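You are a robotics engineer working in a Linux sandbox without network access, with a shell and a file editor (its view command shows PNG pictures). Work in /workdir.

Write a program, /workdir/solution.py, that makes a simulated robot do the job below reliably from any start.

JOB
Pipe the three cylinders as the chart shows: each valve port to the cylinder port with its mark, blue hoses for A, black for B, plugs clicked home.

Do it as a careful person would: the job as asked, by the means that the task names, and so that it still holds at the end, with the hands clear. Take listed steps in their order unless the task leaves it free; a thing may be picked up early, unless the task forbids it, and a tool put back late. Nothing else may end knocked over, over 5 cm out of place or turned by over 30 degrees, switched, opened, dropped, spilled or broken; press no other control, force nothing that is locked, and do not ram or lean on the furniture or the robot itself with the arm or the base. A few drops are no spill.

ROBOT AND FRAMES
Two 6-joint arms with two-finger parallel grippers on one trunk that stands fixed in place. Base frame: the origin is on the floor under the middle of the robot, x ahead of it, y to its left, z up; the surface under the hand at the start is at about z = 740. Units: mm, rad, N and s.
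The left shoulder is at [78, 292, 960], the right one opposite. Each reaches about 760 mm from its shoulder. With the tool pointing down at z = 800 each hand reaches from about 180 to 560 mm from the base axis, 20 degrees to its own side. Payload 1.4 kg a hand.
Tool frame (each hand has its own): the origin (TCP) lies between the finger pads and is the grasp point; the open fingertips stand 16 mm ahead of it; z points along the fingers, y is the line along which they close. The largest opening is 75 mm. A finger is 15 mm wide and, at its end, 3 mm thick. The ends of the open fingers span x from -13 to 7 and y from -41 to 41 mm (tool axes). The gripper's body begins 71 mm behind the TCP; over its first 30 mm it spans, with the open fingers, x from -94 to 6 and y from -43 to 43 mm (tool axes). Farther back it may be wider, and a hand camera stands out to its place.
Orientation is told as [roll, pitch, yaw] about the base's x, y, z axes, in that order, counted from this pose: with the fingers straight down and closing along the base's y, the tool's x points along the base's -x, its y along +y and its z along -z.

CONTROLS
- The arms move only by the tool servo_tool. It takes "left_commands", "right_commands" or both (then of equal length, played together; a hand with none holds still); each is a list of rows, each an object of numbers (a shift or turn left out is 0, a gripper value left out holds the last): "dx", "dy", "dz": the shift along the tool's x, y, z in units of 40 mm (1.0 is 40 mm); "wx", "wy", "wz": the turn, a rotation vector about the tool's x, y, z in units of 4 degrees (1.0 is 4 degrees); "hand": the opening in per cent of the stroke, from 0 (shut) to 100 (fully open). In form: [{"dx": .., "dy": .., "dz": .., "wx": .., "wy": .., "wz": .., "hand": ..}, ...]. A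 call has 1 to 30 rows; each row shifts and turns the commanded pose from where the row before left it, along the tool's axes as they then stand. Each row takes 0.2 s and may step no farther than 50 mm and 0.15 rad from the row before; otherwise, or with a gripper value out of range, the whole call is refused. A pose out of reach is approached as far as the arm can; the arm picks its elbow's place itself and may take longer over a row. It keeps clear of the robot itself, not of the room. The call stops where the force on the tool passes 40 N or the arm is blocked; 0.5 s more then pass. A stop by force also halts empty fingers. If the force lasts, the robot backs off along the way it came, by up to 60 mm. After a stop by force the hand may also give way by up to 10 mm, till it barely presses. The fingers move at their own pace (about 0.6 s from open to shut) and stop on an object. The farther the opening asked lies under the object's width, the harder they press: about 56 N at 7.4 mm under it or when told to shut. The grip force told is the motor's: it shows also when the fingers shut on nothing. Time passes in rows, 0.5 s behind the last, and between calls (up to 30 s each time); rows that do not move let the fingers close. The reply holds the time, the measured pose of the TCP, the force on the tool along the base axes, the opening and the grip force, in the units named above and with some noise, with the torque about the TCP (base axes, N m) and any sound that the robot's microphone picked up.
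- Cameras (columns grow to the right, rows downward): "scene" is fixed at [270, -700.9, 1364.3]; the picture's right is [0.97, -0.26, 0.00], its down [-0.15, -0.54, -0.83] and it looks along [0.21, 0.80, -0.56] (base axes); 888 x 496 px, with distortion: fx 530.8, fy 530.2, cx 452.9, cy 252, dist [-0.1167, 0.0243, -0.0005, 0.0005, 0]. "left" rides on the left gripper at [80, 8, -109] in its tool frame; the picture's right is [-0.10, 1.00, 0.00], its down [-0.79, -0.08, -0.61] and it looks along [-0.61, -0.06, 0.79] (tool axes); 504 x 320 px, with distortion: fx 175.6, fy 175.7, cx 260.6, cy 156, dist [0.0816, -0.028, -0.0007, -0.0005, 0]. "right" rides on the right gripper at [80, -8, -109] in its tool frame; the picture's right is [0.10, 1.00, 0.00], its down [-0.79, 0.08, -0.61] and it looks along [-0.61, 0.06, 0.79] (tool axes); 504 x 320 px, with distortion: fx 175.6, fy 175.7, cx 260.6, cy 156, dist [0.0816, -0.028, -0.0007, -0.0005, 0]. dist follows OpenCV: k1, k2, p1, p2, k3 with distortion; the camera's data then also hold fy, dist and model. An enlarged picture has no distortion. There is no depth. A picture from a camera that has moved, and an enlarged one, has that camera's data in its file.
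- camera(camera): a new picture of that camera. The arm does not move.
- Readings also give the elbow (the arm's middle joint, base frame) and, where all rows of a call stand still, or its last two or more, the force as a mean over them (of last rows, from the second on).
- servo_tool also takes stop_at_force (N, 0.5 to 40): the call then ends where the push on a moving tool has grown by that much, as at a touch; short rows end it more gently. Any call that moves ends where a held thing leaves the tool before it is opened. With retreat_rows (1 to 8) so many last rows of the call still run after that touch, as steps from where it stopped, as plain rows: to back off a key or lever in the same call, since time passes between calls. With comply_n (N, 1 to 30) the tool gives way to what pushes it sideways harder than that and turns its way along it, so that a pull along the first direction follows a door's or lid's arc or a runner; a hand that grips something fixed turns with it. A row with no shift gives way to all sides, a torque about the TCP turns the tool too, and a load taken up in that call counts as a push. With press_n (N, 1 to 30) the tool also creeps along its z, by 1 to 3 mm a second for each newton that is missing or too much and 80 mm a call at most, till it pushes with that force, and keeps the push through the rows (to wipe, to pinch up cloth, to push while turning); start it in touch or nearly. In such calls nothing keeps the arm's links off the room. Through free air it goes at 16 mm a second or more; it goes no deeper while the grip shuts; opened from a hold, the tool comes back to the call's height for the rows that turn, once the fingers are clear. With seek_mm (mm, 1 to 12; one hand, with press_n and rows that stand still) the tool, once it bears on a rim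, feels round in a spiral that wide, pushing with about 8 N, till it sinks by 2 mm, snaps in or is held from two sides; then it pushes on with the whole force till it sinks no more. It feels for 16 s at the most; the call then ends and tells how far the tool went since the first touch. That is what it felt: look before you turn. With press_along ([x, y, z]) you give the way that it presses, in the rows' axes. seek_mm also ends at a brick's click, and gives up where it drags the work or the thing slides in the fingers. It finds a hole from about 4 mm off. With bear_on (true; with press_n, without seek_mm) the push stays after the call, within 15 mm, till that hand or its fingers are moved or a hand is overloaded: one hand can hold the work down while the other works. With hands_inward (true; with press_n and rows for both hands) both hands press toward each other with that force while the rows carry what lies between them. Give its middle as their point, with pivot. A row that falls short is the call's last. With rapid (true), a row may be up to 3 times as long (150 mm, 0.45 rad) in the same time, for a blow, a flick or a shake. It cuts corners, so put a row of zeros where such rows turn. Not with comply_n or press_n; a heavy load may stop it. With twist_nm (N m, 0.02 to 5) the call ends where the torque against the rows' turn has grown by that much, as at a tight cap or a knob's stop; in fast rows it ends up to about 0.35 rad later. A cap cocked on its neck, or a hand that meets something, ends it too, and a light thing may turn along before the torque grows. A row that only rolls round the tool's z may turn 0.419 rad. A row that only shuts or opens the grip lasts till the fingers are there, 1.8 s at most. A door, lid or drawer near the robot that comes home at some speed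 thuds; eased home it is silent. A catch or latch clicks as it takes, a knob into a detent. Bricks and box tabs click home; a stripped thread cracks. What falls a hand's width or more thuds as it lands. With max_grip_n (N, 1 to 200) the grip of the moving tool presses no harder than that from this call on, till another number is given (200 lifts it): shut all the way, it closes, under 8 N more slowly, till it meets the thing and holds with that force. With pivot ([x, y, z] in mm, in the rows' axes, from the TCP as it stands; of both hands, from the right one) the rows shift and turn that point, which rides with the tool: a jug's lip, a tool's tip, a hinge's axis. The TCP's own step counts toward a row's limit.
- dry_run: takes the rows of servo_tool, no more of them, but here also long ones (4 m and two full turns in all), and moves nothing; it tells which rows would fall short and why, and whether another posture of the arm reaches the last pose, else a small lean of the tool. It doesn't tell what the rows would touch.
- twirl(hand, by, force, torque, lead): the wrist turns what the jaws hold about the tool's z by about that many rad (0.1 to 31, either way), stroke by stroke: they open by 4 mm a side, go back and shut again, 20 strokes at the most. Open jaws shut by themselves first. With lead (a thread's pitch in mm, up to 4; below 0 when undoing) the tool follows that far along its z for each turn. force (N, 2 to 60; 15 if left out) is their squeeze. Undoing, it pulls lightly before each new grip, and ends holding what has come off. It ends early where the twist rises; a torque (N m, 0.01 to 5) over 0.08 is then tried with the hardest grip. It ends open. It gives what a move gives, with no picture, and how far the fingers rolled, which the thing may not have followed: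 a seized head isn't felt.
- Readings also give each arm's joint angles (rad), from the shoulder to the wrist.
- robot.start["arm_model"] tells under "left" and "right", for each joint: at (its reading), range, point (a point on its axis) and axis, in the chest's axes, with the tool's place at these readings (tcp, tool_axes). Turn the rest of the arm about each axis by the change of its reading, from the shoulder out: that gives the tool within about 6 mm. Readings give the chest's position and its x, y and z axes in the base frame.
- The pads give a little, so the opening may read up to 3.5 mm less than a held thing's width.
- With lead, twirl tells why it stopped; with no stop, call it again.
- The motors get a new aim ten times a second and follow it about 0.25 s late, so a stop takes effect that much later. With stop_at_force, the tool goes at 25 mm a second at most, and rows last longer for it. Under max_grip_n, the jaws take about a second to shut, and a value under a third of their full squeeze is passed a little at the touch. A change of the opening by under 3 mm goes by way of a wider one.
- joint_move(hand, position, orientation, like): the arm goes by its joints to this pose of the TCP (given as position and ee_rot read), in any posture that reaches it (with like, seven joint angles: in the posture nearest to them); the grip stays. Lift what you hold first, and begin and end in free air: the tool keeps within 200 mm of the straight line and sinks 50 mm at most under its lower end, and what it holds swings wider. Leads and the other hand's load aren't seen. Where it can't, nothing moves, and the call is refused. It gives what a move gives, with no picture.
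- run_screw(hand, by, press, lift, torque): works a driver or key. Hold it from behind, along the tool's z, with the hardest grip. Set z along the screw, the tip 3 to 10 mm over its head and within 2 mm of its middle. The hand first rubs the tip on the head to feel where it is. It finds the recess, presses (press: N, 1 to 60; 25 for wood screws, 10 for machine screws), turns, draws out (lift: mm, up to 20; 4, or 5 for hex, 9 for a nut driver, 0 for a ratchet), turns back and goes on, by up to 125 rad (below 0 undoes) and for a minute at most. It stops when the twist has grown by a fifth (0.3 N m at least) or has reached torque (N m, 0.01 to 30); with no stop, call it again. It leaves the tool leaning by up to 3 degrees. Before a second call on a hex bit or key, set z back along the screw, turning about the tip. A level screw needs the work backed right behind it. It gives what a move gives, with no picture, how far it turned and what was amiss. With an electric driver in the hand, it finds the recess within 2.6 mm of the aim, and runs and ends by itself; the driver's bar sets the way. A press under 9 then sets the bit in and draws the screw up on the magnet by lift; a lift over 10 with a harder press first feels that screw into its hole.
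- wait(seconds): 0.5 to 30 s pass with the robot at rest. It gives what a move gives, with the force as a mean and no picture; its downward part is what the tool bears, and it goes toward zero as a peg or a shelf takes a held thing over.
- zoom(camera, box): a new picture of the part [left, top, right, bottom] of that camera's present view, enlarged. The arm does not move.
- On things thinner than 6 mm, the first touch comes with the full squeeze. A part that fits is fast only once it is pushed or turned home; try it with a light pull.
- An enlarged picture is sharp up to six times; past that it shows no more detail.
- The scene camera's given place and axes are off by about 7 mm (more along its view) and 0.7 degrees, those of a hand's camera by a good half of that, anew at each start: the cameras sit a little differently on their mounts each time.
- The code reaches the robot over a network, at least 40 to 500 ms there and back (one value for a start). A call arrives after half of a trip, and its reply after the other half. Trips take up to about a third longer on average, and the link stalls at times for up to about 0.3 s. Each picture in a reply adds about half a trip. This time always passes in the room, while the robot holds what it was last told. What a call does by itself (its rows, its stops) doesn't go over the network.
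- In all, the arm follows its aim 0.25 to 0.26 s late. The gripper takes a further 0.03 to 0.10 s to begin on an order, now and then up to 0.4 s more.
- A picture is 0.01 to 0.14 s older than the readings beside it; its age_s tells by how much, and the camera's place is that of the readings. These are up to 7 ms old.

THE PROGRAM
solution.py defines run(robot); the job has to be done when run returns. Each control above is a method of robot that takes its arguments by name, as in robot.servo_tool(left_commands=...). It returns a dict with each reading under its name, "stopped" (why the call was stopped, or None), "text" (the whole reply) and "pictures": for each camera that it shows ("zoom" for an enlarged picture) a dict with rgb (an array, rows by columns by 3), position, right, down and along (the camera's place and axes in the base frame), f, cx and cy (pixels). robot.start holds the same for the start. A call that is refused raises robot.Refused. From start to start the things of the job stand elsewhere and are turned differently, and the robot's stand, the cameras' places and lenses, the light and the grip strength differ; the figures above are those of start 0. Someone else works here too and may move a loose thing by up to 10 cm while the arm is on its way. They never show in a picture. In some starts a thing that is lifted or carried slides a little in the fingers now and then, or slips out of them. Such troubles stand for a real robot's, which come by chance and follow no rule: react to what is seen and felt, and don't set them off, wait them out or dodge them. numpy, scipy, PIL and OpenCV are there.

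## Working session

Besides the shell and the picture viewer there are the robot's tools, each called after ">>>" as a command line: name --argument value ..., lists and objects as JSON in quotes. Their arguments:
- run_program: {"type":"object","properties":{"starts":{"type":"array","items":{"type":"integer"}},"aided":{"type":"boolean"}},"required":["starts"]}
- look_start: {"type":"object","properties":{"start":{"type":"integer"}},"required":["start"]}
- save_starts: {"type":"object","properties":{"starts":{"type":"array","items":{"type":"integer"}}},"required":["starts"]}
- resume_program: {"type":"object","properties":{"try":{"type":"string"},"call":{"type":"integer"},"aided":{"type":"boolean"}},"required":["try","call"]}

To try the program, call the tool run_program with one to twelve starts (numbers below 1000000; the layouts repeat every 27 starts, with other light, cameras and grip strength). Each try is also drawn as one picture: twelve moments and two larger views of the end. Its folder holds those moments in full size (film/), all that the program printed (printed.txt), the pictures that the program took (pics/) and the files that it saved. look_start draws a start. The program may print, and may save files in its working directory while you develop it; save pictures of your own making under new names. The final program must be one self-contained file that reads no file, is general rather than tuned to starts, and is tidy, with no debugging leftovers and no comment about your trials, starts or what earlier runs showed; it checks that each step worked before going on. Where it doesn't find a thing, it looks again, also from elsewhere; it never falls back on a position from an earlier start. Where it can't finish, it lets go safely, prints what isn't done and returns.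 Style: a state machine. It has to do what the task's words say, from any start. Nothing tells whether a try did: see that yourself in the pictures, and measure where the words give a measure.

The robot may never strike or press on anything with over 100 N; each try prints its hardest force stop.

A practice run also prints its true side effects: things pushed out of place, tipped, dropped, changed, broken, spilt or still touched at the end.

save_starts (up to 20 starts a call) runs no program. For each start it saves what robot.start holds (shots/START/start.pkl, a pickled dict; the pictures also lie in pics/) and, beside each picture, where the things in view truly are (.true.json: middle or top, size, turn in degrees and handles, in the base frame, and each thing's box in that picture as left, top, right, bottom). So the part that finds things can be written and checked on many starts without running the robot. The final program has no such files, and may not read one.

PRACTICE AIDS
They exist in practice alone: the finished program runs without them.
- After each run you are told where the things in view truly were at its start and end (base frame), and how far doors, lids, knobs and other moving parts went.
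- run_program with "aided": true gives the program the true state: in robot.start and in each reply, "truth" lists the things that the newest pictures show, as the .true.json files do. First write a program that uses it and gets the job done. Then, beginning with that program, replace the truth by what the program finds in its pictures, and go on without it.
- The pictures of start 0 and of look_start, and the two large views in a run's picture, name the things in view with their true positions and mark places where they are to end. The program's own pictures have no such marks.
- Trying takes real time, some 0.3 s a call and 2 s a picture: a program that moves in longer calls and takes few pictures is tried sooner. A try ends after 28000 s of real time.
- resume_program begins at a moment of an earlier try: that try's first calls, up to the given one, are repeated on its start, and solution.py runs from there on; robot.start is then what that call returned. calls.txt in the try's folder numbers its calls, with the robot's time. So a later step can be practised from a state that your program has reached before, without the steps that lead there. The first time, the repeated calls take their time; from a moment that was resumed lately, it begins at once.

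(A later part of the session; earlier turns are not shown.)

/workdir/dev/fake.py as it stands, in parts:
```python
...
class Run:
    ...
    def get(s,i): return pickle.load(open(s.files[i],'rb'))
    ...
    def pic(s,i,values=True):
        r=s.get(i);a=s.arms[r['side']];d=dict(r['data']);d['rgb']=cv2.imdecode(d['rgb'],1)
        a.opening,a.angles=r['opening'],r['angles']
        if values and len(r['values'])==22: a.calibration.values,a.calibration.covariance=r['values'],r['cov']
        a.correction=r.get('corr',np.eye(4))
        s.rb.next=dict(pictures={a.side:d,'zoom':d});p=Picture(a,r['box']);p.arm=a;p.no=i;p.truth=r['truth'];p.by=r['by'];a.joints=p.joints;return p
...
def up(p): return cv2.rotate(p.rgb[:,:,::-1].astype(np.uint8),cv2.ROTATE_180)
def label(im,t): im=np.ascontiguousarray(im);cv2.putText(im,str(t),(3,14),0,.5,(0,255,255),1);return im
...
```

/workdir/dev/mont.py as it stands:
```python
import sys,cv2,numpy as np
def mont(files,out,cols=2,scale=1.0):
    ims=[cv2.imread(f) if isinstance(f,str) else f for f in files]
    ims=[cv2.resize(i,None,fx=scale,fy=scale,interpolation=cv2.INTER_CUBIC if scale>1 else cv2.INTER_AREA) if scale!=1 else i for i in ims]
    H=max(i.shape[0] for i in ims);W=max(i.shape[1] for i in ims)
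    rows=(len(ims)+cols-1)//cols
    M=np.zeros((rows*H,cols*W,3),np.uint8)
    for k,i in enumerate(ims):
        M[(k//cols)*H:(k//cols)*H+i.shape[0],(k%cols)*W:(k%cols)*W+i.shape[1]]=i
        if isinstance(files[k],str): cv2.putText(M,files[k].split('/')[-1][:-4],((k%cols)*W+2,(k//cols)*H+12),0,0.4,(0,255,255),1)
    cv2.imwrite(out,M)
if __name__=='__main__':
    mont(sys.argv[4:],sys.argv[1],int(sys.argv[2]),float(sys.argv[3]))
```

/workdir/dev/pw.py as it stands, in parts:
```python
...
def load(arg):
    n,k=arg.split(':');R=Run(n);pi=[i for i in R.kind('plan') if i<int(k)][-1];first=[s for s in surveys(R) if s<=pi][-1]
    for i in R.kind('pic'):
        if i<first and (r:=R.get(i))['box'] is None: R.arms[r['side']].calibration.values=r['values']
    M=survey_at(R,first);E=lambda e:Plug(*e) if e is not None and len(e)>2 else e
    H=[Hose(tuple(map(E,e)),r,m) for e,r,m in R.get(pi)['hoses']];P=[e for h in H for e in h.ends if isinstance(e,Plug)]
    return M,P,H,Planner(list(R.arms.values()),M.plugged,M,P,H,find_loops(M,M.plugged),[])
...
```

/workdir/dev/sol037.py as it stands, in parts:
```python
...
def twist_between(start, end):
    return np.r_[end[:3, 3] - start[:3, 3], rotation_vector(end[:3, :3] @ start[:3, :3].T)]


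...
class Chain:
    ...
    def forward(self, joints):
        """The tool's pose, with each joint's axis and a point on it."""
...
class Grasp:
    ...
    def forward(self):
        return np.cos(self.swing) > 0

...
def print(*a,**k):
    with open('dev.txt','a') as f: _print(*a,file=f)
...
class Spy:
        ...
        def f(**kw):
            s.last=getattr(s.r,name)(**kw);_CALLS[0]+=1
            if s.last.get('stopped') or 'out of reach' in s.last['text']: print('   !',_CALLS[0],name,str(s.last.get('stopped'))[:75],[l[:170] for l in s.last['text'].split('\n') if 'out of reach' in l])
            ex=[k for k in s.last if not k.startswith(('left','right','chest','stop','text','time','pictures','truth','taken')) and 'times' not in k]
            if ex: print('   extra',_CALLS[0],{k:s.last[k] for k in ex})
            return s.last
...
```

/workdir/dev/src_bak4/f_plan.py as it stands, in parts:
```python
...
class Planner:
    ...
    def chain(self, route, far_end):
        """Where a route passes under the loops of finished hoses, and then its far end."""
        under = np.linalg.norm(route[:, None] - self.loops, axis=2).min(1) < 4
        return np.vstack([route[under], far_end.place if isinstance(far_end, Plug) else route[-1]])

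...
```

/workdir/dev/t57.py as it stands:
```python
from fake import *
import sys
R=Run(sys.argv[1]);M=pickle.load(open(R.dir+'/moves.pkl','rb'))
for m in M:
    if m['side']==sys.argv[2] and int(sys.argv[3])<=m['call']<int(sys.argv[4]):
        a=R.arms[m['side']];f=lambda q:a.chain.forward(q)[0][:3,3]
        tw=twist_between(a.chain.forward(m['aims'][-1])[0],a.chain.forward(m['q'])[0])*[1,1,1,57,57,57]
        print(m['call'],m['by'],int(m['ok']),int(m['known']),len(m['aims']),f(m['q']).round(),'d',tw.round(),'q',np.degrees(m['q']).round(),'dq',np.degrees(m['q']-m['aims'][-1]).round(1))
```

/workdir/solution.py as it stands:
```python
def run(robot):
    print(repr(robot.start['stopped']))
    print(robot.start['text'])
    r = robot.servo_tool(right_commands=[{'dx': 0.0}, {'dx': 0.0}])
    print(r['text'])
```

```bash
cd /workdir/dev; cp sol037.py ../solution.py; cat > t63.py <<'E'
from fake import *
import collections
C=collections.Counter()
for d in sorted(sum([glob.glob('/workdir/runs/%s*'%r) for r in ('033','034','036','037')],[])):
    R=Run(d.split('/')[-1]);M=pickle.load(open(d+'/moves.pkl','rb'));T={int(l.split()[0]):float(l.split()[1]) for l in open(d+'/calls.txt') if l[0].isdigit()}
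    for m,n in zip(M,M[1:]):
        if m['by'] in('push','_pu') and len(m['aims'])>=9:
            a=R.arms[m['side']];f=lambda q:a.chain.forward(q)[0]
            e=twist_between(f(m['aims'][-1]),f(m['q']));e2=np.linalg.norm((f(n['q'])-f(m['q']))[:3,3]);C[m['ok'],n['ok']]+=1
            if m['ok']: C['err%d'%(np.linalg.norm(e[:3])//20*20)]+=1
            if e2>15 or m['ok'] and np.linalg.norm(e[:3])>160: print(d[-11:],m['call'],m['ok'],n['ok'],len(m['aims']),'err %.0f %.0f'%(np.linalg.norm(e[:3]),np.degrees(np.linalg.norm(e[3:]))),'moved %.0f'%e2,'t %.1f %.1f'%(T[m['call']]-T[m['call']-1],T[m['call']+1]-T[m['call']]))
print(C)
E
python3 t63.py; grep -h -B1 "push 2[48]" /workdir/runs/037*/dev.txt | grep -o "stopped in row [0-9]*.*" | cut -c1-70 | sort | uniq -c
```

```text
033_start16 201 True True 10 err 165 34 moved 7 t 2.8 1.6
033_start16 576 True True 10 err 170 33 moved 8 t 2.8 1.7
033_start16 632 True True 10 err 161 33 moved 7 t 2.8 1.7
033_start17 443 True True 10 err 160 33 moved 7 t 3.0 1.7
033_start17 544 True True 10 err 161 32 moved 9 t 2.9 1.9
033_start17 723 True True 10 err 161 33 moved 7 t 3.0 1.7
033_start18 189 True True 10 err 184 36 moved 7 t 3.2 1.8
033_start18 504 True True 10 err 178 36 moved 7 t 3.2 1.8
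033_start18 595 True True 10 err 175 35 moved 7 t 3.1 1.9
033_start18 637 True True 10 err 164 35 moved 6 t 3.2 1.9
033_start18 689 True True 10 err 175 35 moved 8 t 3.3 1.9
033_start18 736 True True 10 err 163 34 moved 6 t 3.1 1.9
033_start19 387 True True 10 err 173 33 moved 10 t 2.9 1.7
033_start19 553 True True 10 err 163 33 moved 7 t 3.0 1.7
033_start20 89 True True 10 err 165 33 moved 7 t 3.1 1.8
033_start20 192 True True 10 err 161 33 moved 7 t 3.2 1.7
033_start20 741 True True 10 err 169 35 moved 6 t 3.0 1.8
033_start20 848 True True 10 err 162 33 moved 8 t 3.0 1.8
033_start21 410 True True 10 err 164 33 moved 7 t 3.2 1.8
033_start23 620 True True 10 err 169 34 moved 7 t 3.0 1.8
033_start23 718 True True 10 err 164 35 moved 6 t 2.9 1.8
033_start23 868 True True 10 err 161 34 moved 6 t 3.1 1.8
033_start24 471 True True 10 err 165 31 moved 12 t 3.1 1.6
034_start25 391 True True 10 err 177 36 moved 6 t 2.9 1.6
034_start26 457 True True 10 err 164 33 moved 8 t 3.2 1.9
034_start27 90 True True 10 err 167 34 moved 6 t 3.2 1.7
034_start27 227 True True 10 err 167 34 moved 7 t 3.1 1.7
034_start28 424 True True 10 err 162 33 moved 8 t 2.9 1.7
034_start29 442 True True 10 err 161 33 moved 6 t 2.7 1.6
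034_start29 503 True True 10 err 187 37 moved 6 t 2.7 1.8
034_start29 571 True True 10 err 183 36 moved 6 t 2.7 1.7
034_start30 433 True True 10 err 170 35 moved 6 t 3.0 1.8
034_start30 786 True True 10 err 175 35 moved 5 t 3.2 1.8
034_start32 88 True True 10 err 172 35 moved 7 t 2.9 1.6
034_start32 423 True True 10 err 163 33 moved 8 t 2.8 1.5
034_start32 550 True True 10 err 170 34 moved 8 t 2.9 1.6
034_start32 594 True True 10 err 161 34 moved 7 t 2.7 1.6
034_start33 663 True True 10 err 169 35 moved 6 t 3.3 2.0
034_start34 691 True True 10 err 166 35 moved 6 t 3.2 1.9
036_start35 302 True True 10 err 170 34 moved 6 t 2.7 1.6
036_start35 617 True True 10 err 164 33 moved 7 t 2.8 1.6
036_start35 843 True True 10 err 165 34 moved 6 t 2.8 1.6
036_start37 380 True True 10 err 163 33 moved 6 t 2.8 1.6
036_start38 191 True True 10 err 175 35 moved 6 t 3.1 1.8
036_start38 532 True True 10 err 162 33 moved 6 t 3.1 1.8
036_start39 200 True True 10 err 169 34 moved 6 t 2.8 1.6
036_start39 661 True True 10 err 165 33 moved 6 t 2.9 1.6
036_start39 704 True True 10 err 162 34 moved 6 t 2.7 1.7
036_start39 761 True True 10 err 166 34 moved 6 t 2.7 1.6
036_start39 804 True True 10 err 162 34 moved 6 t 2.7 1.6
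036_start52 574 True True 10 err 171 34 moved 6 t 3.3 2.0
036_start52 618 True True 10 err 160 34 moved 6 t 3.2 2.0
036_start52 705 True True 10 err 163 33 moved 7 t 3.2 2.0
036_start53 397 True True 10 err 164 33 moved 7 t 3.0 1.8
036_start54 199 True True 10 err 167 34 moved 7 t 2.8 1.6
036_start54 561 True True 10 err 163 33 moved 7 t 2.9 1.6
036_start54 1083 True True 10 err 161 34 moved 6 t 2.8 1.6
036_start61 212 True True 10 err 178 36 moved 7 t 2.9 1.7
036_start61 757 True True 10 err 166 34 moved 6 t 2.8 1.8
036_start61 797 True True 10 err 164 34 moved 6 t 3.0 1.7
037_start40 346 True True 10 err 166 34 moved 6 t 2.9 1.6
037_start40 513 True True 10 err 165 33 moved 7 t 2.7 1.6
037_start41 189 True True 10 err 171 35 moved 6 t 2.9 1.6
037_start41 469 True True 10 err 174 35 moved 6 t 2.8 1.7
037_start41 623 True True 10 err 164 34 moved 8 t 2.8 1.6
037_start41 678 True True 10 err 161 34 moved 7 t 2.8 1.7
037_start41 752 True True 10 err 164 33 moved 6 t 2.8 1.7
037_start42 457 True True 10 err 173 35 moved 7 t 2.8 1.6
037_start42 915 True True 10 err 174 36 moved 5 t 2.7 1.6
037_start43 400 True True 10 err 165 34 moved 6 t 3.1 1.8
037_start43 788 True True 10 err 172 36 moved 147 t 3.2 2.3
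037_start44 323 True True 10 err 162 33 moved 7 t 2.9 1.7
037_start44 580 True True 12 err 182 38 moved 10 t 3.1 1.9
037_start44 607 True True 12 err 184 38 moved 10 t 3.1 1.9
037_start44 669 True True 10 err 160 33 moved 8 t 2.9 1.6
037_start45 88 True True 10 err 174 35 moved 8 t 3.0 1.6
037_start45 650 True True 10 err 174 35 moved 7 t 2.7 1.8
037_start45 693 True True 10 err 166 35 moved 6 t 2.7 1.7
037_start45 774 True True 10 err 171 34 moved 8 t 3.0 1.6
037_start45 822 True True 10 err 168 35 moved 4 t 2.7 1.6
037_start46 587 True True 10 err 172 33 moved 8 t 3.3 1.9
037_start46 687 True True 10 err 161 33 moved 7 t 3.2 1.9
037_start47 415 True True 10 err 166 33 moved 6 t 3.1 1.9
Counter({(False, True): 339, (True, True): 141, 'err160': 78, 'err140': 58, 'err180': 5})
      5 stopped in row 10 (right hand): the arm was blocked (hand on something
      2 stopped in row 12 (right hand): the arm was blocked (hand on something
      4 stopped in row 13 (right hand): the arm was blocked (hand on something
```

```bash
cd /workdir/dev; for r in 037_start43 037_start41 036_start54; do grep -A7 "DRAG" /workdir/runs/$r/dev.txt | grep "DRAG\|^drag\|!\|extra\|steer" | cut -c1-140; done; python3 t57.py 037_start43 right 0 2000 > /tmp/m43; grep -n "^drag call" /workdir/runs/037_start43/dev.txt | head -3
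```

```text
PLAN 1s right bla(-243,-34,-178|0.00) sw 180 ln 0 t -17 gc 3.3 -> DRAG bla(-120,-144,-120|0.00) c 16 land bla(-89,-91,-120|0.00) pic 407
drag call 565 pic 409
   steer 1 [ 0.4 -0.6 -0.2]
PLAN 1s right bla(-180,-70,-165|0.00) sw 180 ln 0 t 30 gc 0.0 -> DRAG bla(-50,-44,-97|0.00) c 19 land bla(-50,-44,-97|0.00) pic 550
drag call 668 pic 552
   steer 1 [-0.7 -0.9 -0. ]
PLAN 1s right bla(-244,-59,-165|0.00) sw 180 ln 0 t -17 gc 7.9 -> DRAG bla(-120,-144,-120|0.00) c 21 land bla(-89,-91,-120|0.00) pic 614
drag call 712 pic 616
   steer 2 [ 0.2 -0.1  0.4]
PLAN 3s right bla(-102,-152,166|0.00) sw 180 ln 0 t 30 gc 0.0 -> DRAG bla(-120,-144,-120|0.00) c 8 land bla(-120,-144,-120|0.00) pic 631
drag call 739 pic 633
   steer 1 [-0.7 -0.7 -0.4]
PLAN 7s right blu(-129,58,93|0.00) sw 0 ln 0 t 30 gc 0.0 -> DRAG blu(-120,107,65|0.00) c 5 land blu(-120,107,65|0.00) pic 669
drag call 805 pic 671
   steer 1 [-0.2  0.2 -0.3]
PLAN 2s right bla(-228,-35,-167|0.00) sw 180 ln 0 t 6 gc 1.7 -> DRAG bla(-80,-69,-123|0.00) c 15 land bla(-80,-69,-123|0.00) pic 982
drag call 1081 pic 984
   steer 1 [ 0.6 -0.3  0.4]
PLAN 4s right bla(-233,-53,-165|0.00) sw 180 ln 0 t 6 gc 1.7 -> DRAG bla(-80,-94,-114|0.00) c 14 land bla(-78,-89,-114|0.00) pic 1082
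drag call 1134 pic 1084
   steer 1 [-0.4 -0.4  0.2]
PLAN 3s right blu(-137,-67,-94|0.00) sw 180 ln 0 t 30 gc 0.0 -> DRAG blu(-120,-55,-108|0.00) c 21 land blu(-118,-48,-108|0.00) pic 1298
drag call 1283 pic 1300
   steer 4 [ 0.8 -0.5 -0.6]
PLAN 2s left blu(-78,275,105|0.00) sw 180 ln 0 t 30 gc 0.0 -> DRAG blu(-120,319,104|0.00) c 2 land blu(-120,319,104|0.00) pic 1469
drag call 1559 pic 1471
   steer 3 [-0.3  0.4 -0.3]
PLAN 2s left blu(-94,280,123|0.00) sw 180 ln 0 t 30 gc 0.0 -> DRAG blu(-160,294,112|0.00) c 2 land blu(-160,294,112|0.00) pic 1482
drag call 1586 pic 1484
   steer 1 [ 0.6 -0.4 -0.1]
PLAN 1s right bla(-43,-327,-73|0.00) sw 0 ln 0 t 30 gc 0.0 -> DRAG bla(-120,-319,-104|0.00) c 3 land bla(-120,-318,-104|0.00) pic 614
drag call 796 pic 616
   steer 3 [-1.   0.5  1.2]
PLAN 2s left blu(-245,37,177|0.00) sw 180 ln 0 t -17 gc 3.3 -> DRAG blu(-120,144,120|0.00) c 16 land blu(-89,91,120|0.00) pic 816
drag call 909 pic 818
   steer 3 [ 0.1  1.1 -0.9]
PLAN 1s left blu(-243,82,172|0.00) sw 180 ln 0 t -17 gc 3.3 -> DRAG blu(-120,169,116|0.00) c 15 land blu(-92,111,116|0.00) pic 989
drag call 1027 pic 991
   steer 5 [ 0.3  0.3 -0.1]
358:drag call 565 pic 409
449:drag call 668 pic 552
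493:drag call 712 pic 616
```

```bash
cd /workdir/dev; awk '$1>=565 && $1<=584' /tmp/m43 | cut -c1-150; echo; awk '$1>=712 && $1<=728' /tmp/m43 | cut -c1-150; cat > t64.py <<'E'
from fake import *
# t64 run pics...
R=Run(sys.argv[1]);ims=[label(cv2.resize(up(R.pic(int(i))),(630,400)),i+' '+R.get(int(i))['by']) for i in sys.argv[2:]];mont(ims,'/workdir/v/a.png',2)
E
grep -n "PLAN.*v2B" /workdir/runs/037_start43/dev.txt | head -3; grep -A22 "PLAN.*v2B None" /workdir/runs/037_start43/dev.txt | grep "loc\|call" | head
```

```text
566 move 1 1 8 [ 277. -130.  780.] d [ 4.  2.  6.  0. -1.  0.] q [ 28.  38. 108.  48.  79.  25.] dq [ 0.1 -1.1 -0.6  0.7  0.3  0.1]
567 move 1 1 5 [ 273. -130.  759.] d [ 3. -0. 11. -1. -1. -0.] q [ 28.  41. 109.  45.  78.  25.] dq [ 0.  -1.9 -0.3  1.7  0.7  0.4]
568 push 1 1 4 [ 275. -130.  759.] d [-3.  1. 15.  0.  1. -0.] q [ 28.  42. 109.  45.  79.  25.] dq [ 0.  -2.  -0.3  3.1 -0.7  0.1]
569 move 1 1 4 [ 278. -129.  802.] d [ -5.  -1. -10.  -0.   1.  -0.] q [ 28.  35. 107.  52.  79.  25.] dq [-0.   1.6  0.7 -1.  -0.7  0. ]
570 move 1 1 4 [ 321. -149.  852.] d [ -8.   3. -10.  -0.   2.  -2.] q [ 25.  27. 103.  56.  82.   7.] dq [ 0.5  1.1  1.3 -0.9 -0.8  2.2]
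571 move 1 1 4 [ 367. -168.  900.] d [ -5.  -0. -13.  -1.   2.  -2.] q [ 21.  22.  96.  58.  81. -15.] dq [ 0.3  1.5  1.2 -0.9  0.8  2.2]
572 move 1 1 4 [ 412. -185.  936.] d [ -4.   4. -30.  -1.   3.  -2.] q [ 16.  20.  90.  59.  76. -36.] dq [ 0.9  2.9  2.7 -2.7  0.9  2.5]
573 move 1 1 4 [ 422. -188.  945.] d [ -6.   6. -26.  -0.   3.   1.] q [ 14.  20.  88.  61.  73. -44.] dq [ 1.   2.   3.2 -2.4 -0.1  0.6]
574 move 1 1 5 [ 400. -226.  901.] d [-6.  1. -6. -1.  3. -0.] q [  9.  16. 104.  50.  73. -48.] dq [ 0.6  1.7 -1.   2.   0.8  1. ]
575 move 1 1 5 [ 396. -245.  881.] d [-2.  2. -5. -0.  2. -0.] q [  6.  14. 111.  43.  72. -51.] dq [ 0.5  1.3 -0.6  0.8  0.2  0.8]
576 ease 1 1 1 [ 396. -245.  881.] d [-1.  0. -2. -0.  0.  0.] q [  6.  14. 111.  43.  72. -51.] dq [ 0.1  0.2  0.1  0.1  0.  -0. ]
578 move 1 1 10 [ 395. -245.  969.] d [-3.  2. -9.  0.  1.  0.] q [  6.  10.  96.  63.  73. -51.] dq [ 0.2  0.4  1.6 -1.1 -0.1  0.2]
579 move 1 1 16 [ 290. -117. 1015.] d [-1. -1. -0.  1.  0.  0.] q [34.  7. 88. 79. 91. 40.] dq [-0.4 -0.7  0.9 -0.5 -0.7 -0.8]

713 move 1 1 8 [ 273. -153.  779.] d [ 4. -0.  6.  0. -1.  0.] q [ 28.  38. 110.  48.  82.  13.] dq [-0.2 -1.2 -0.3  0.5  0.3 -0.2]
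714 move 1 1 3 [ 275. -151.  779.] d [ 1. -3.  2.  0. -1.  1.] q [ 28.  38. 109.  49.  82.  13.] dq [-0.2 -1.4  1.3 -1.   0.7 -0.5]
715 move 1 1 5 [ 272. -152.  761.] d [ 2.  2. 16.  0. -0. -1.] q [ 28.  41. 110.  46.  82.  13.] dq [-0.1 -2.6 -0.2  2.3 -0.3  0.5]
716 push 1 1 4 [ 273. -152.  758.] d [-3.  0. 15. -0.  1. -0.] q [ 28.  41. 109.  46.  82.  13.] dq [ 0.  -2.1 -0.2  3.2 -0.5  0.3]
717 move 1 1 4 [ 279. -149.  799.] d [ -2.   1. -10.   0.   1.  -1.] q [ 28.  35. 108.  52.  82.  13.] dq [-0.   1.4  0.6 -1.6 -0.5  0.4]
718 move 1 1 4 [ 321. -163.  850.] d [ -7.   4. -10.  -0.   2.  -2.] q [ 25.  27. 104.  56.  84.  -3.] dq [ 0.5  1.2  1.1 -1.  -0.7  2.2]
719 move 1 1 4 [ 367. -177.  899.] d [ -4.  -0. -12.  -1.   2.  -2.] q [ 20.  21.  97.  58.  82. -20.] dq [ 0.5  1.5  1.  -0.7  1.   2. ]
720 move 1 1 4 [ 413. -188.  937.] d [ -5.   3. -26.  -1.   3.  -1.] q [ 16.  20.  90.  60.  76. -38.] dq [ 0.9  2.2  2.8 -2.4  1.   2.2]
721 move 1 1 4 [ 422. -189.  942.] d [ -7.   5. -24.  -1.   3.   0.] q [ 15.  21.  88.  61.  74. -44.] dq [ 1.1  1.6  3.2 -2.3  0.5  0.9]
722 move 1 1 5 [ 398. -236.  891.] d [-6. -1. -5. -1.  3. -1.] q [  8.  15. 107.  48.  73. -50.] dq [ 0.5  1.4 -0.8  1.9  1.   1.1]
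723 move 1 1 4 [ 398. -246.  881.] d [-0.  0. -3. -1.  1. -1.] q [  6.  14. 111.  43.  72. -52.] dq [ 0.3  1.1 -0.7  0.6  0.6  0.7]
724 ease 1 1 1 [ 398. -246.  880.] d [-1.  0. -1.  0.  0. -0.] q [  6.  14. 111.  43.  73. -52.] dq [ 0.1 -0.1  0.3 -0.1  0.   0.2]
726 move 1 1 10 [ 396. -246.  970.] d [-2.  0. -8. -0.  1.  0.] q [  6.  10.  95.  64.  73. -52.] dq [ 0.   0.7  0.9 -0.5 -0.1 -0.1]
727 move 1 1 16 [ 290. -116. 1014.] d [-2. -1. -1.  1. -0.  0.] q [34.  7. 88. 79. 91. 40.] dq [-0.4 -1.   1.4 -0.9 -0.7 -0.6]
288:PLAN 6s right bla(-113,-234,-79|0.80) sw 0 ln 0 t 30 gc 0.0 -> v2B None c 33 land bla(-130,-384,-90|0.00) pic 325
   loc 325 plan right (75, 0.85) None
pick call 492 pic 327
align call 510 pic 329
   loc 331 align right (270, 0.89) [ 0.1  0.4  0.5 -0.2 -0.1  0.1]
enter call 518 pic 334
   loc 336 enter right (308, 0.84) [-1.   0.6  0.  -0.1  0.1  0.3]
   ! 527 servo_tool stopped in row 10 (right hand): the arm was blocked; the commanded pose is  []
```

```bash
cd /workdir/dev; grep -A1 "PLAN none [25]" /workdir/runs/037_start43/dev.txt | grep -v "^--" | cut -c1-190; grep -h "fit count" /workdir/runs/03[67]*/dev.txt | awk '{s=$4; n=$NF; sub(/.*\(/,"",n); split(n,a,","); if (s>=0.37 && a[1]>-60) print}' | cut -c1-120 | head -60
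```

```text
PLAN none 2 pic 439
   links blu(-133,153,95|0.91)-blu(-217,-66,44|0.77):40 bla(-18,-24,-169|0.54)-v2B:40
PLAN none 5 pic 466
   links blu(-133,153,95|0.91)-blu(-217,-66,44|0.77):40 bla(-18,-24,-169|0.54)-v2B:40
PLAN none 2 pic 857
   links blu(-110,30,-52|0.88)-blu(-105,-125,-71|0.53):40 bla(-29,-82,175|0.56)-v2B:40
PLAN none 5 pic 884
   links blu(-110,30,-52|0.88)-blu(-105,-125,-71|0.53):40 bla(-29,-82,175|0.56)-v2B:40
   fit count 41 0.57 [ 0.5 -3.  -4.3 10.   0.7  0.1] bla(-35,221,90|0.77)
   fit count 45 0.37 [  3.6   6.2  -5.  -11.3   2.7   0.1] bla(-30,-234,-87|0.65)
   fit count 45 0.40 [-21.9 -19.3   9.2   0.2  -0.4   6.2] bla(-30,-234,-87|0.65)
   fit count 45 0.40 [-5.2 -4.2  3.8 13.9  2.7 -1.1] bla(-30,-234,-87|0.65)
   fit count 171 0.39 [ -3.1   3.3  -0.3 -10.3 -14.6   3.6] blu(-27,-70,-156|0.60)
   fit count 344 0.48 [-22.8 -33.7  13.   14.4   0.4 -16.6] bla(-12,400,27|0.51)
   fit count 344 0.57 [-15.3 -11.8  15.6  14.2 -12.8  -6.9] bla(-12,400,27|0.51)
   fit count 457 0.42 [-10.6  -0.6  -5.9  -4.4  -5.2  10.1] bla(-24,74,142|0.56)
   fit count 461 0.48 [ 5.3 20.8  9.5  6.8 -0.3 -1.5] bla(-19,-389,-10|0.54)
   fit count 461 0.56 [-16.2  16.9  11.1 -19.3  -8.6  12. ] bla(-19,-389,-10|0.54)
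   fit count 469 0.37 [  9.3   1.8  14.2   7.6 -10.    2.4] bla(-8,366,-93|0.54)
   fit count 469 0.38 [ 5.  -3.3  5.  10.6 -0.7  0.9] bla(-8,366,-93|0.54)
   fit count 477 0.40 [-2.9 23.7  2.7  3.8  4.4  7.2] bla(-13,-399,-24|0.53)
   fit count 477 0.49 [-13.9  10.5   6.9   4.6  -1.3   6.1] bla(-13,-399,-24|0.53)
   fit count 534 0.40 [-10.1   3.2  -3.8 -10.9 -32.8  17.1] bla(-23,73,142|0.58)
   fit count 534 0.42 [ 12.6   2.2   7.4 -12.6  -1.    0.4] bla(-23,73,142|0.58)
   fit count 45 0.40 [ 0.7  3.8 -2.2 -0.7  2.9  0.9] bla(-49,-186,-88|0.73)
   fit count 45 0.40 [  1.6   2.6 -12.5  -1.3  -5.3   1.1] bla(-49,-186,-88|0.73)
   fit count 45 0.40 [ 1.7  1.9 -2.3  0.6 -0.4 -0.4] bla(-49,-186,-88|0.73)
   fit count 41 0.54 [ -0.6  -1.4  -2.5 -11.7   0.9  -0.5] bla(-26,329,87|0.79)
   fit count 49 0.40 [ 0.4  3.4 -1.7 -0.3  3.2  0.6] bla(-34,-207,-85|0.70)
   fit count 49 0.40 [-17.  -15.6   4.5  -4.1   2.1   1.9] bla(-34,-207,-85|0.70)
   fit count 49 0.42 [ -7.8  -7.    6.4 -13.4   1.3   2. ] bla(-34,-207,-85|0.70)
   fit count 41 0.57 [ -0.3  -2.2  -3.  -13.4   1.9  -1.2] bla(-40,288,88|0.80)
   fit count 206 0.39 [-0.3 -0.6 -0.7  7.4 -0.9  0.1] bla(-25,60,-175|0.48)
   fit count 238 0.38 [  1.9  -0.1   2.  -12.    7.7   0.8] bla(-28,67,160|0.52)
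   fit count 43 0.46 [ 1.6  6.  -5.   1.7  2.4  0.4] bla(-46,-146,-88|0.78)
   fit count 226 0.44 [ 0.8 21.1 -0.1 -7.  -2.5 11.2] bla(-8,-402,-21|0.47)
   fit count 226 0.50 [-21.8  19.1  19.4   4.6  -2.2   5.7] bla(-8,-402,-21|0.47)
   fit count 45 0.39 [ 0.2  2.3 -1.   0.1  2.9 -0. ] bla(-37,-218,-82|0.65)
   fit count 45 0.40 [  2.2   2.3 -12.9 -11.8  -5.7  -0.7] bla(-37,-218,-82|0.65)
   fit count 45 0.39 [  1.3   1.4  -1.2 -12.3  -0.2  -0.2] bla(-37,-218,-82|0.65)
   fit count 193 0.38 [ -1.2  -4.  -10.7 -11.5  -6.8   2.6] bla(-46,-91,-81|0.55)
   fit count 288 0.46 [-11.3  27.4   5.5 -17.4  -1.5  14.1] bla(-11,-400,-26|0.51)
   fit count 288 0.53 [-12.6  10.1  13.9 -19.8 -13.7   9.6] bla(-11,-400,-26|0.51)
   fit count 409 0.47 [-12.3 -29.1   9.7  -4.3  -0.8 -18.2] bla(-13,396,26|0.52)
   fit count 409 0.56 [-13.1 -14.4  10.8  10.4  -7.2  -9.3] bla(-13,396,26|0.52)
   fit count 41 0.45 [  1.7   4.5  -3.5 -10.8   2.2   0.2] bla(-50,-211,-88|0.75)
   fit count 96 0.42 [-22.6  -4.7  11.6  -1.5  -4.   -1.6] bla(-29,-103,-177|0.46)
   fit count 96 0.46 [15.5 -4.5 18.5 11.7 -3.5 -0.8] bla(-29,-103,-177|0.46)
   fit count 467 0.37 [ 16.8  -8.8 -17.4   9.5  13.3  -0.5] blu(-8,244,92|0.54)
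   fit count 500 0.45 [-38.   36.9  22.8  -3.5  -3.8   7.8] blu(-18,-256,-12|0.51)
   fit count 556 0.39 [ 0.6  0.3 -0.1 -2.1 -1.6 -1.8] blu(-24,9,-146|0.53)
   fit count 568 0.53 [-13.1 -24.5  24.4   8.8 -10.6 -11.4] blu(-16,228,12|0.50)
   fit count 568 0.56 [-2.7 -1.2  3.1  0.1  0.7  0.2] blu(-16,228,12|0.50)
   fit count 572 0.44 [-11.6  23.9  15.7   6.2   1.6  11.7] blu(-14,-236,-20|0.46)
   fit count 572 0.55 [-10.5   9.    9.    2.4  -8.   10.3] blu(-14,-236,-20|0.46)
   fit count 597 0.38 [  3.3  24.5   7.2   6.9   4.5 -11.7] blu(-19,-256,-12|0.51)
   fit count 597 0.48 [-16.2  15.3   8.3 -10.5 -11.3  20.2] blu(-19,-256,-12|0.51)
   fit count 661 0.38 [-4.5 -3.  -3.7 -1.2 -5.9  5.3] blu(-23,30,143|0.51)
   fit count 665 0.38 [-13.6   5.7  -7.3   2.7  -7.3  -2.1] blu(-25,9,-147|0.50)
   fit count 694 0.48 [-18.   17.6  11.9   6.1  -0.6  13.8] blu(-18,-257,-12|0.51)
   fit count 742 0.37 [ -2.9  -2.8   4.1  -2.7 -25.  -10.8] blu(-23,93,-141|0.56)
   fit count 762 0.39 [-18.1  -6.4  -8.8  11.4  -3.6   1.5] blu(-24,30,143|0.51)
   fit count 770 0.43 [-12.6  25.2  16.6  -2.6   0.4  15.9] blu(-14,-236,-20|0.48)
   fit count 770 0.57 [-9.8  7.  10.1 10.8 -8.7  5.5] blu(-14,-236,-20|0.48)
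   fit count 795 0.46 [-17.3  16.8   7.2  -9.3  -7.2  12.7] blu(-14,-265,-26|0.49)
   fit count 799 0.46 [-12.2  27.7  12.1  -2.1   2.4  14.7] blu(-14,-101,-22|0.49)
   fit count 799 0.60 [-11.8  10.1  10.9  10.1 -10.6   8.9] blu(-14,-101,-22|0.49)
   fit count 826 0.39 [-2.7 -0.2 -1.1 10.7 -1.7  9. ] blu(-24,33,140|0.58)
```

```bash
cd /workdir/dev; for s in 44 47; do echo == $s; grep -B62 "does not go into" /workdir/runs/037_start$s/dev.txt | grep "fit\|tip\|push\|extra\|PLAN\|!" | cut -c1-110 | tail -34; done
```

```text
== 44
   push 5 [ 9.  -1.7  0.6] [-10.6, -1.2, 1.6] 15.8
   fit enter 394 0.80 [ -0.1   0.    0.  -14.8  -0.    0.4] 
   tip [ 8.2 -0.3 -0. ] True
   ! 524 servo_tool stopped in row 10 (right hand): the arm was blocked; the commanded pose is  []
   extra 524 {'heard': 'snap'}
   push 24 [16.2 -1.1  1.8] [-0.6, 1.6, 0.9] 15.8
   push 2 [14.9 -1.5  0.5] [-7.8, 1.3, 0.7] 15.8
   fit confirm 399 0.72 [ 3.   1.2  0.4 10.7  0.7  0.9] 
PLAN 2s right bla(-99,-40,-83|0.77) sw 24 ln 0 t 30 gc 9.4 -> v2B None c 16 land bla(-130,-384,-90|0.00) pic 4
   fit pick 412 0.61 [ 3.9  3.4 -6.1 -2.6 -2.1  0.7] bla(-99,-40,-83|0.77)
   fit align 414 0.63 [-6.6  0.3 -2.1 -9.5  1.5 -0.1] 
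   tip [-26.5   1.3  -1.9] True
   push 5 [ 9.6 -2.1 -0.2] [-10.1, -5.2, 0.7] 15.3
   fit enter 419 0.65 [ 0.  -0.  -0.  14.3  0.  -0. ] 
   tip [ 8.2 -0.5 -0.6] True
   push 24 [21.6 -6.9  2.4] [-30.3, -6.4, 1.0] 15.3
   push 2 [15.  -1.7 -0.9] [-8.2, -2.9, 1.5] 15.3
   push 28 [22.7 -7.7  3. ] [-33.6, -6.7, 0.7] 15.3
   push 2 [15.  -2.1 -0.8] [-8.5, -0.8, 2.2] 15.3
   push 5 [ 9.9 -1.9 -0.3] [-10.0, -3.5, 0.0] 15.3
   fit enter 424 0.66 [-0.1 -0.   0.  13.9 -0.1 -0. ] 
   tip [ 8.3 -0.3 -0.6] True
   push 24 [21.5 -6.9  2.3] [-30.1, -7.2, 0.6] 15.3
   push 2 [14.9 -2.  -0.9] [-8.0, -2.0, 2.3] 15.3
   ! 591 servo_tool stopped in row 12 (right hand): the arm was blocked (hand on something outs []
   push 28 [16.3 -1.5  0.5] [0.1, 2.3, 0.2] 15.3
   push 2 [15.  -1.8 -0.8] [-6.4, 0.0, 2.0] 15.3
   push 5 [ 9.5 -1.9 -0.5] [-11.0, -4.1, 0.3] 15.3
   fit enter 429 0.66 [-0.   0.   0.  13.4 -0.1  0. ] 
   tip [ 8.1 -0.3 -0.8] True
   push 24 [21.4 -6.6  2.3] [-29.6, -5.6, 0.7] 15.3
   push 2 [14.7 -1.8 -1.1] [-9.2, -3.3, 1.3] 15.3
   push 28 [22.5 -7.7  2.6] [-35.5, -7.8, 1.4] 15.3
   push 2 [15.  -2.  -0.8] [-9.2, -2.4, 1.5] 15.3
== 47
   fit count 41 0.44 [  4.3   3.2 -17.3   1.2  -8.1   0.6] bla(-109,-167,-88|0.79)
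   fit count 41 0.46 [ 2.7  2.6 -4.9 -1.2 -2.1 -1.2] bla(-109,-167,-88|0.79)
   fit count 45 0.52 [ 0.3  3.5 -6.2  1.1  0.4 -1.7] bla(-57,-227,-87|0.76)
PLAN 26s right bla(-109,-166,-88|0.79) sw 24 ln 0 t 30 gc 2.5 -> v3B None c 28 land bla(-105,-460,-90|0.00) pi
   fit pick 50 0.49 [  2.5   0.6  -4.3 -12.9   0.7   0.4] bla(-109,-166,-88|0.79)
   fit align 52 0.64 [-6.7  0.5 -1.3 13.7  0.5  0.1] 
   tip [-26.7   0.9  -1.2] True
   push 5 [10.9 -1.   0. ] [-9.7, -4.0, -0.5] 16.0
   fit enter 57 0.67 [ 1.1  0.1 -0.5  2.2 -0.5 -0.1] 
   tip [10.7 -0.1 -0.4] True
   ! 88 servo_tool stopped in row 10 (right hand): the arm was blocked (hand on something outs []
   push 24 [16.7 -0.5 -0.1] [-1.2, 1.1, 0.8] 16.0
   push 2 [16.4 -0.8 -0.9] [-10.7, -4.1, 1.5] 16.0
   ! 90 servo_tool stopped in row 13 (right hand): the arm was blocked (hand on something outs []
   push 28 [17.8 -0.9  0.4] [-1.3, 2.2, 1.2] 16.0
   push 2 [16.4 -1.2 -0.9] [-10.1, -3.6, 0.5] 16.0
   push 5 [ 9.5 -1.  -0.4] [-12.6, -4.3, 0.3] 16.0
   fit enter 62 0.68 [ 0.5  0.  -0.2 -9.7  0.5 -0. ] 
   tip [ 8.5  0.3 -1.1] True
   ! 104 servo_tool stopped in row 10 (right hand): the arm was blocked (hand on something outs []
   push 24 [17.1 -0.6 -0.3] [-0.5, 1.3, 1.2] 16.0
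   push 2 [16.7 -1.  -1.3] [-9.1, -2.3, 0.4] 16.0
   ! 106 servo_tool stopped in row 13 (right hand): the arm was blocked (hand on something outs []
   push 28 [17.6 -0.7 -0.2] [-0.5, 2.1, -0.5] 16.0
   push 2 [16.7 -1.2 -1.2] [-10.3, -3.4, -0.6] 16.0
   push 5 [ 9.7 -1.2 -0.3] [-10.5, -2.7, 0.2] 16.0
   fit enter 67 0.68 [ 0.1  0.  -0.  -9.3  0.2  0. ] 
   tip [ 8.1 -0.1 -0.6] True
   ! 120 servo_tool stopped in row 10 (right hand): the arm was blocked (hand on something outs []
   push 24 [17.9 -0.7 -0.1] [0.4, 0.6, 1.4] 16.0
   push 2 [17.  -1.1 -1.1] [-10.2, -2.9, 0.5] 16.0
   ! 122 servo_tool stopped in row 13 (right hand): the arm was blocked (hand on something outs []
   push 28 [18.8 -1.3  0.8] [-1.5, 3.5, 1.4] 16.0
   push 2 [16.9 -1.2 -0.8] [-8.1, -2.3, 0.6] 16.0
```

```bash
cd /workdir/dev && ls && wc -l src/*.py && ls /workdir/runs | tail -30
```

```text
ba.py
ba2.py
ba3.py
base0.py
base1.py
build.py
dv.py
ed.py
exp1.py
exp2.py
exp3.py
fake.py
fm.py
fv.py
gs.py
held_data.py
hooks.py
hv.py
ins.py
kf.py
kf2.py
kf3.py
kin.py
ld.py
lg
lib.py
lib_old.py
lim.py
lv.py
mont.py
mv.py
one.py
pl.py
pre_ins.py
probe.py
pw.py
r1.py
r2.py
rv.py
sc.py
scene.py
sol037.py
src
src_bak1
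src_bak2
src_bak3
src_bak4
src_bak5
src_bak6
src_bak7
src_bak8
st.py
sv.py
t1.py
t10.py
t11.py
t12.py
t13.py
t14.py
t15.py
t16.py
t17.py
t18.py
t19.py
t2.py
t20.py
t21.py
t22.py
t23.py
t24.py
t25.py
t26.py
t27.py
t28.py
t29.py
t3.py
t30.py
t31.py
t32.py
t33.py
t34.py
t35.py
t36.py
t37.py
t38.py
t39.py
t4.py
t40.py
t41.py
t42.py
t43.py
t44.py
t45.py
t46.py
t47.py
t48.py
t49.py
t5.py
t50.py
t51.py
t52.py
t53.py
t54.py
t55.py
t56.py
t57.py
t58.py
t59.py
t6.py
t60.py
t61.py
t62.py
t63.py
t64.py
t7.py
t8.py
t9.py
    96 src/a_geom.py
   237 src/b_arm.py
   205 src/c_see.py
   155 src/d_rig.py
   318 src/e_table.py
   130 src/e_zplug.py
   404 src/f_plan.py
   454 src/g_job.py
  1999 total
034_start27
034_start28
034_start29
034_start30
034_start31
034_start32
034_start33
034_start34
035_start28
036_start35
036_start36
036_start37
036_start38
036_start39
036_start52
036_start53
036_start54
036_start55
036_start61
037_start40
037_start41
037_start42
037_start43
037_start44
037_start45
037_start46
037_start47
037_start48
037_start49
038_start43
```

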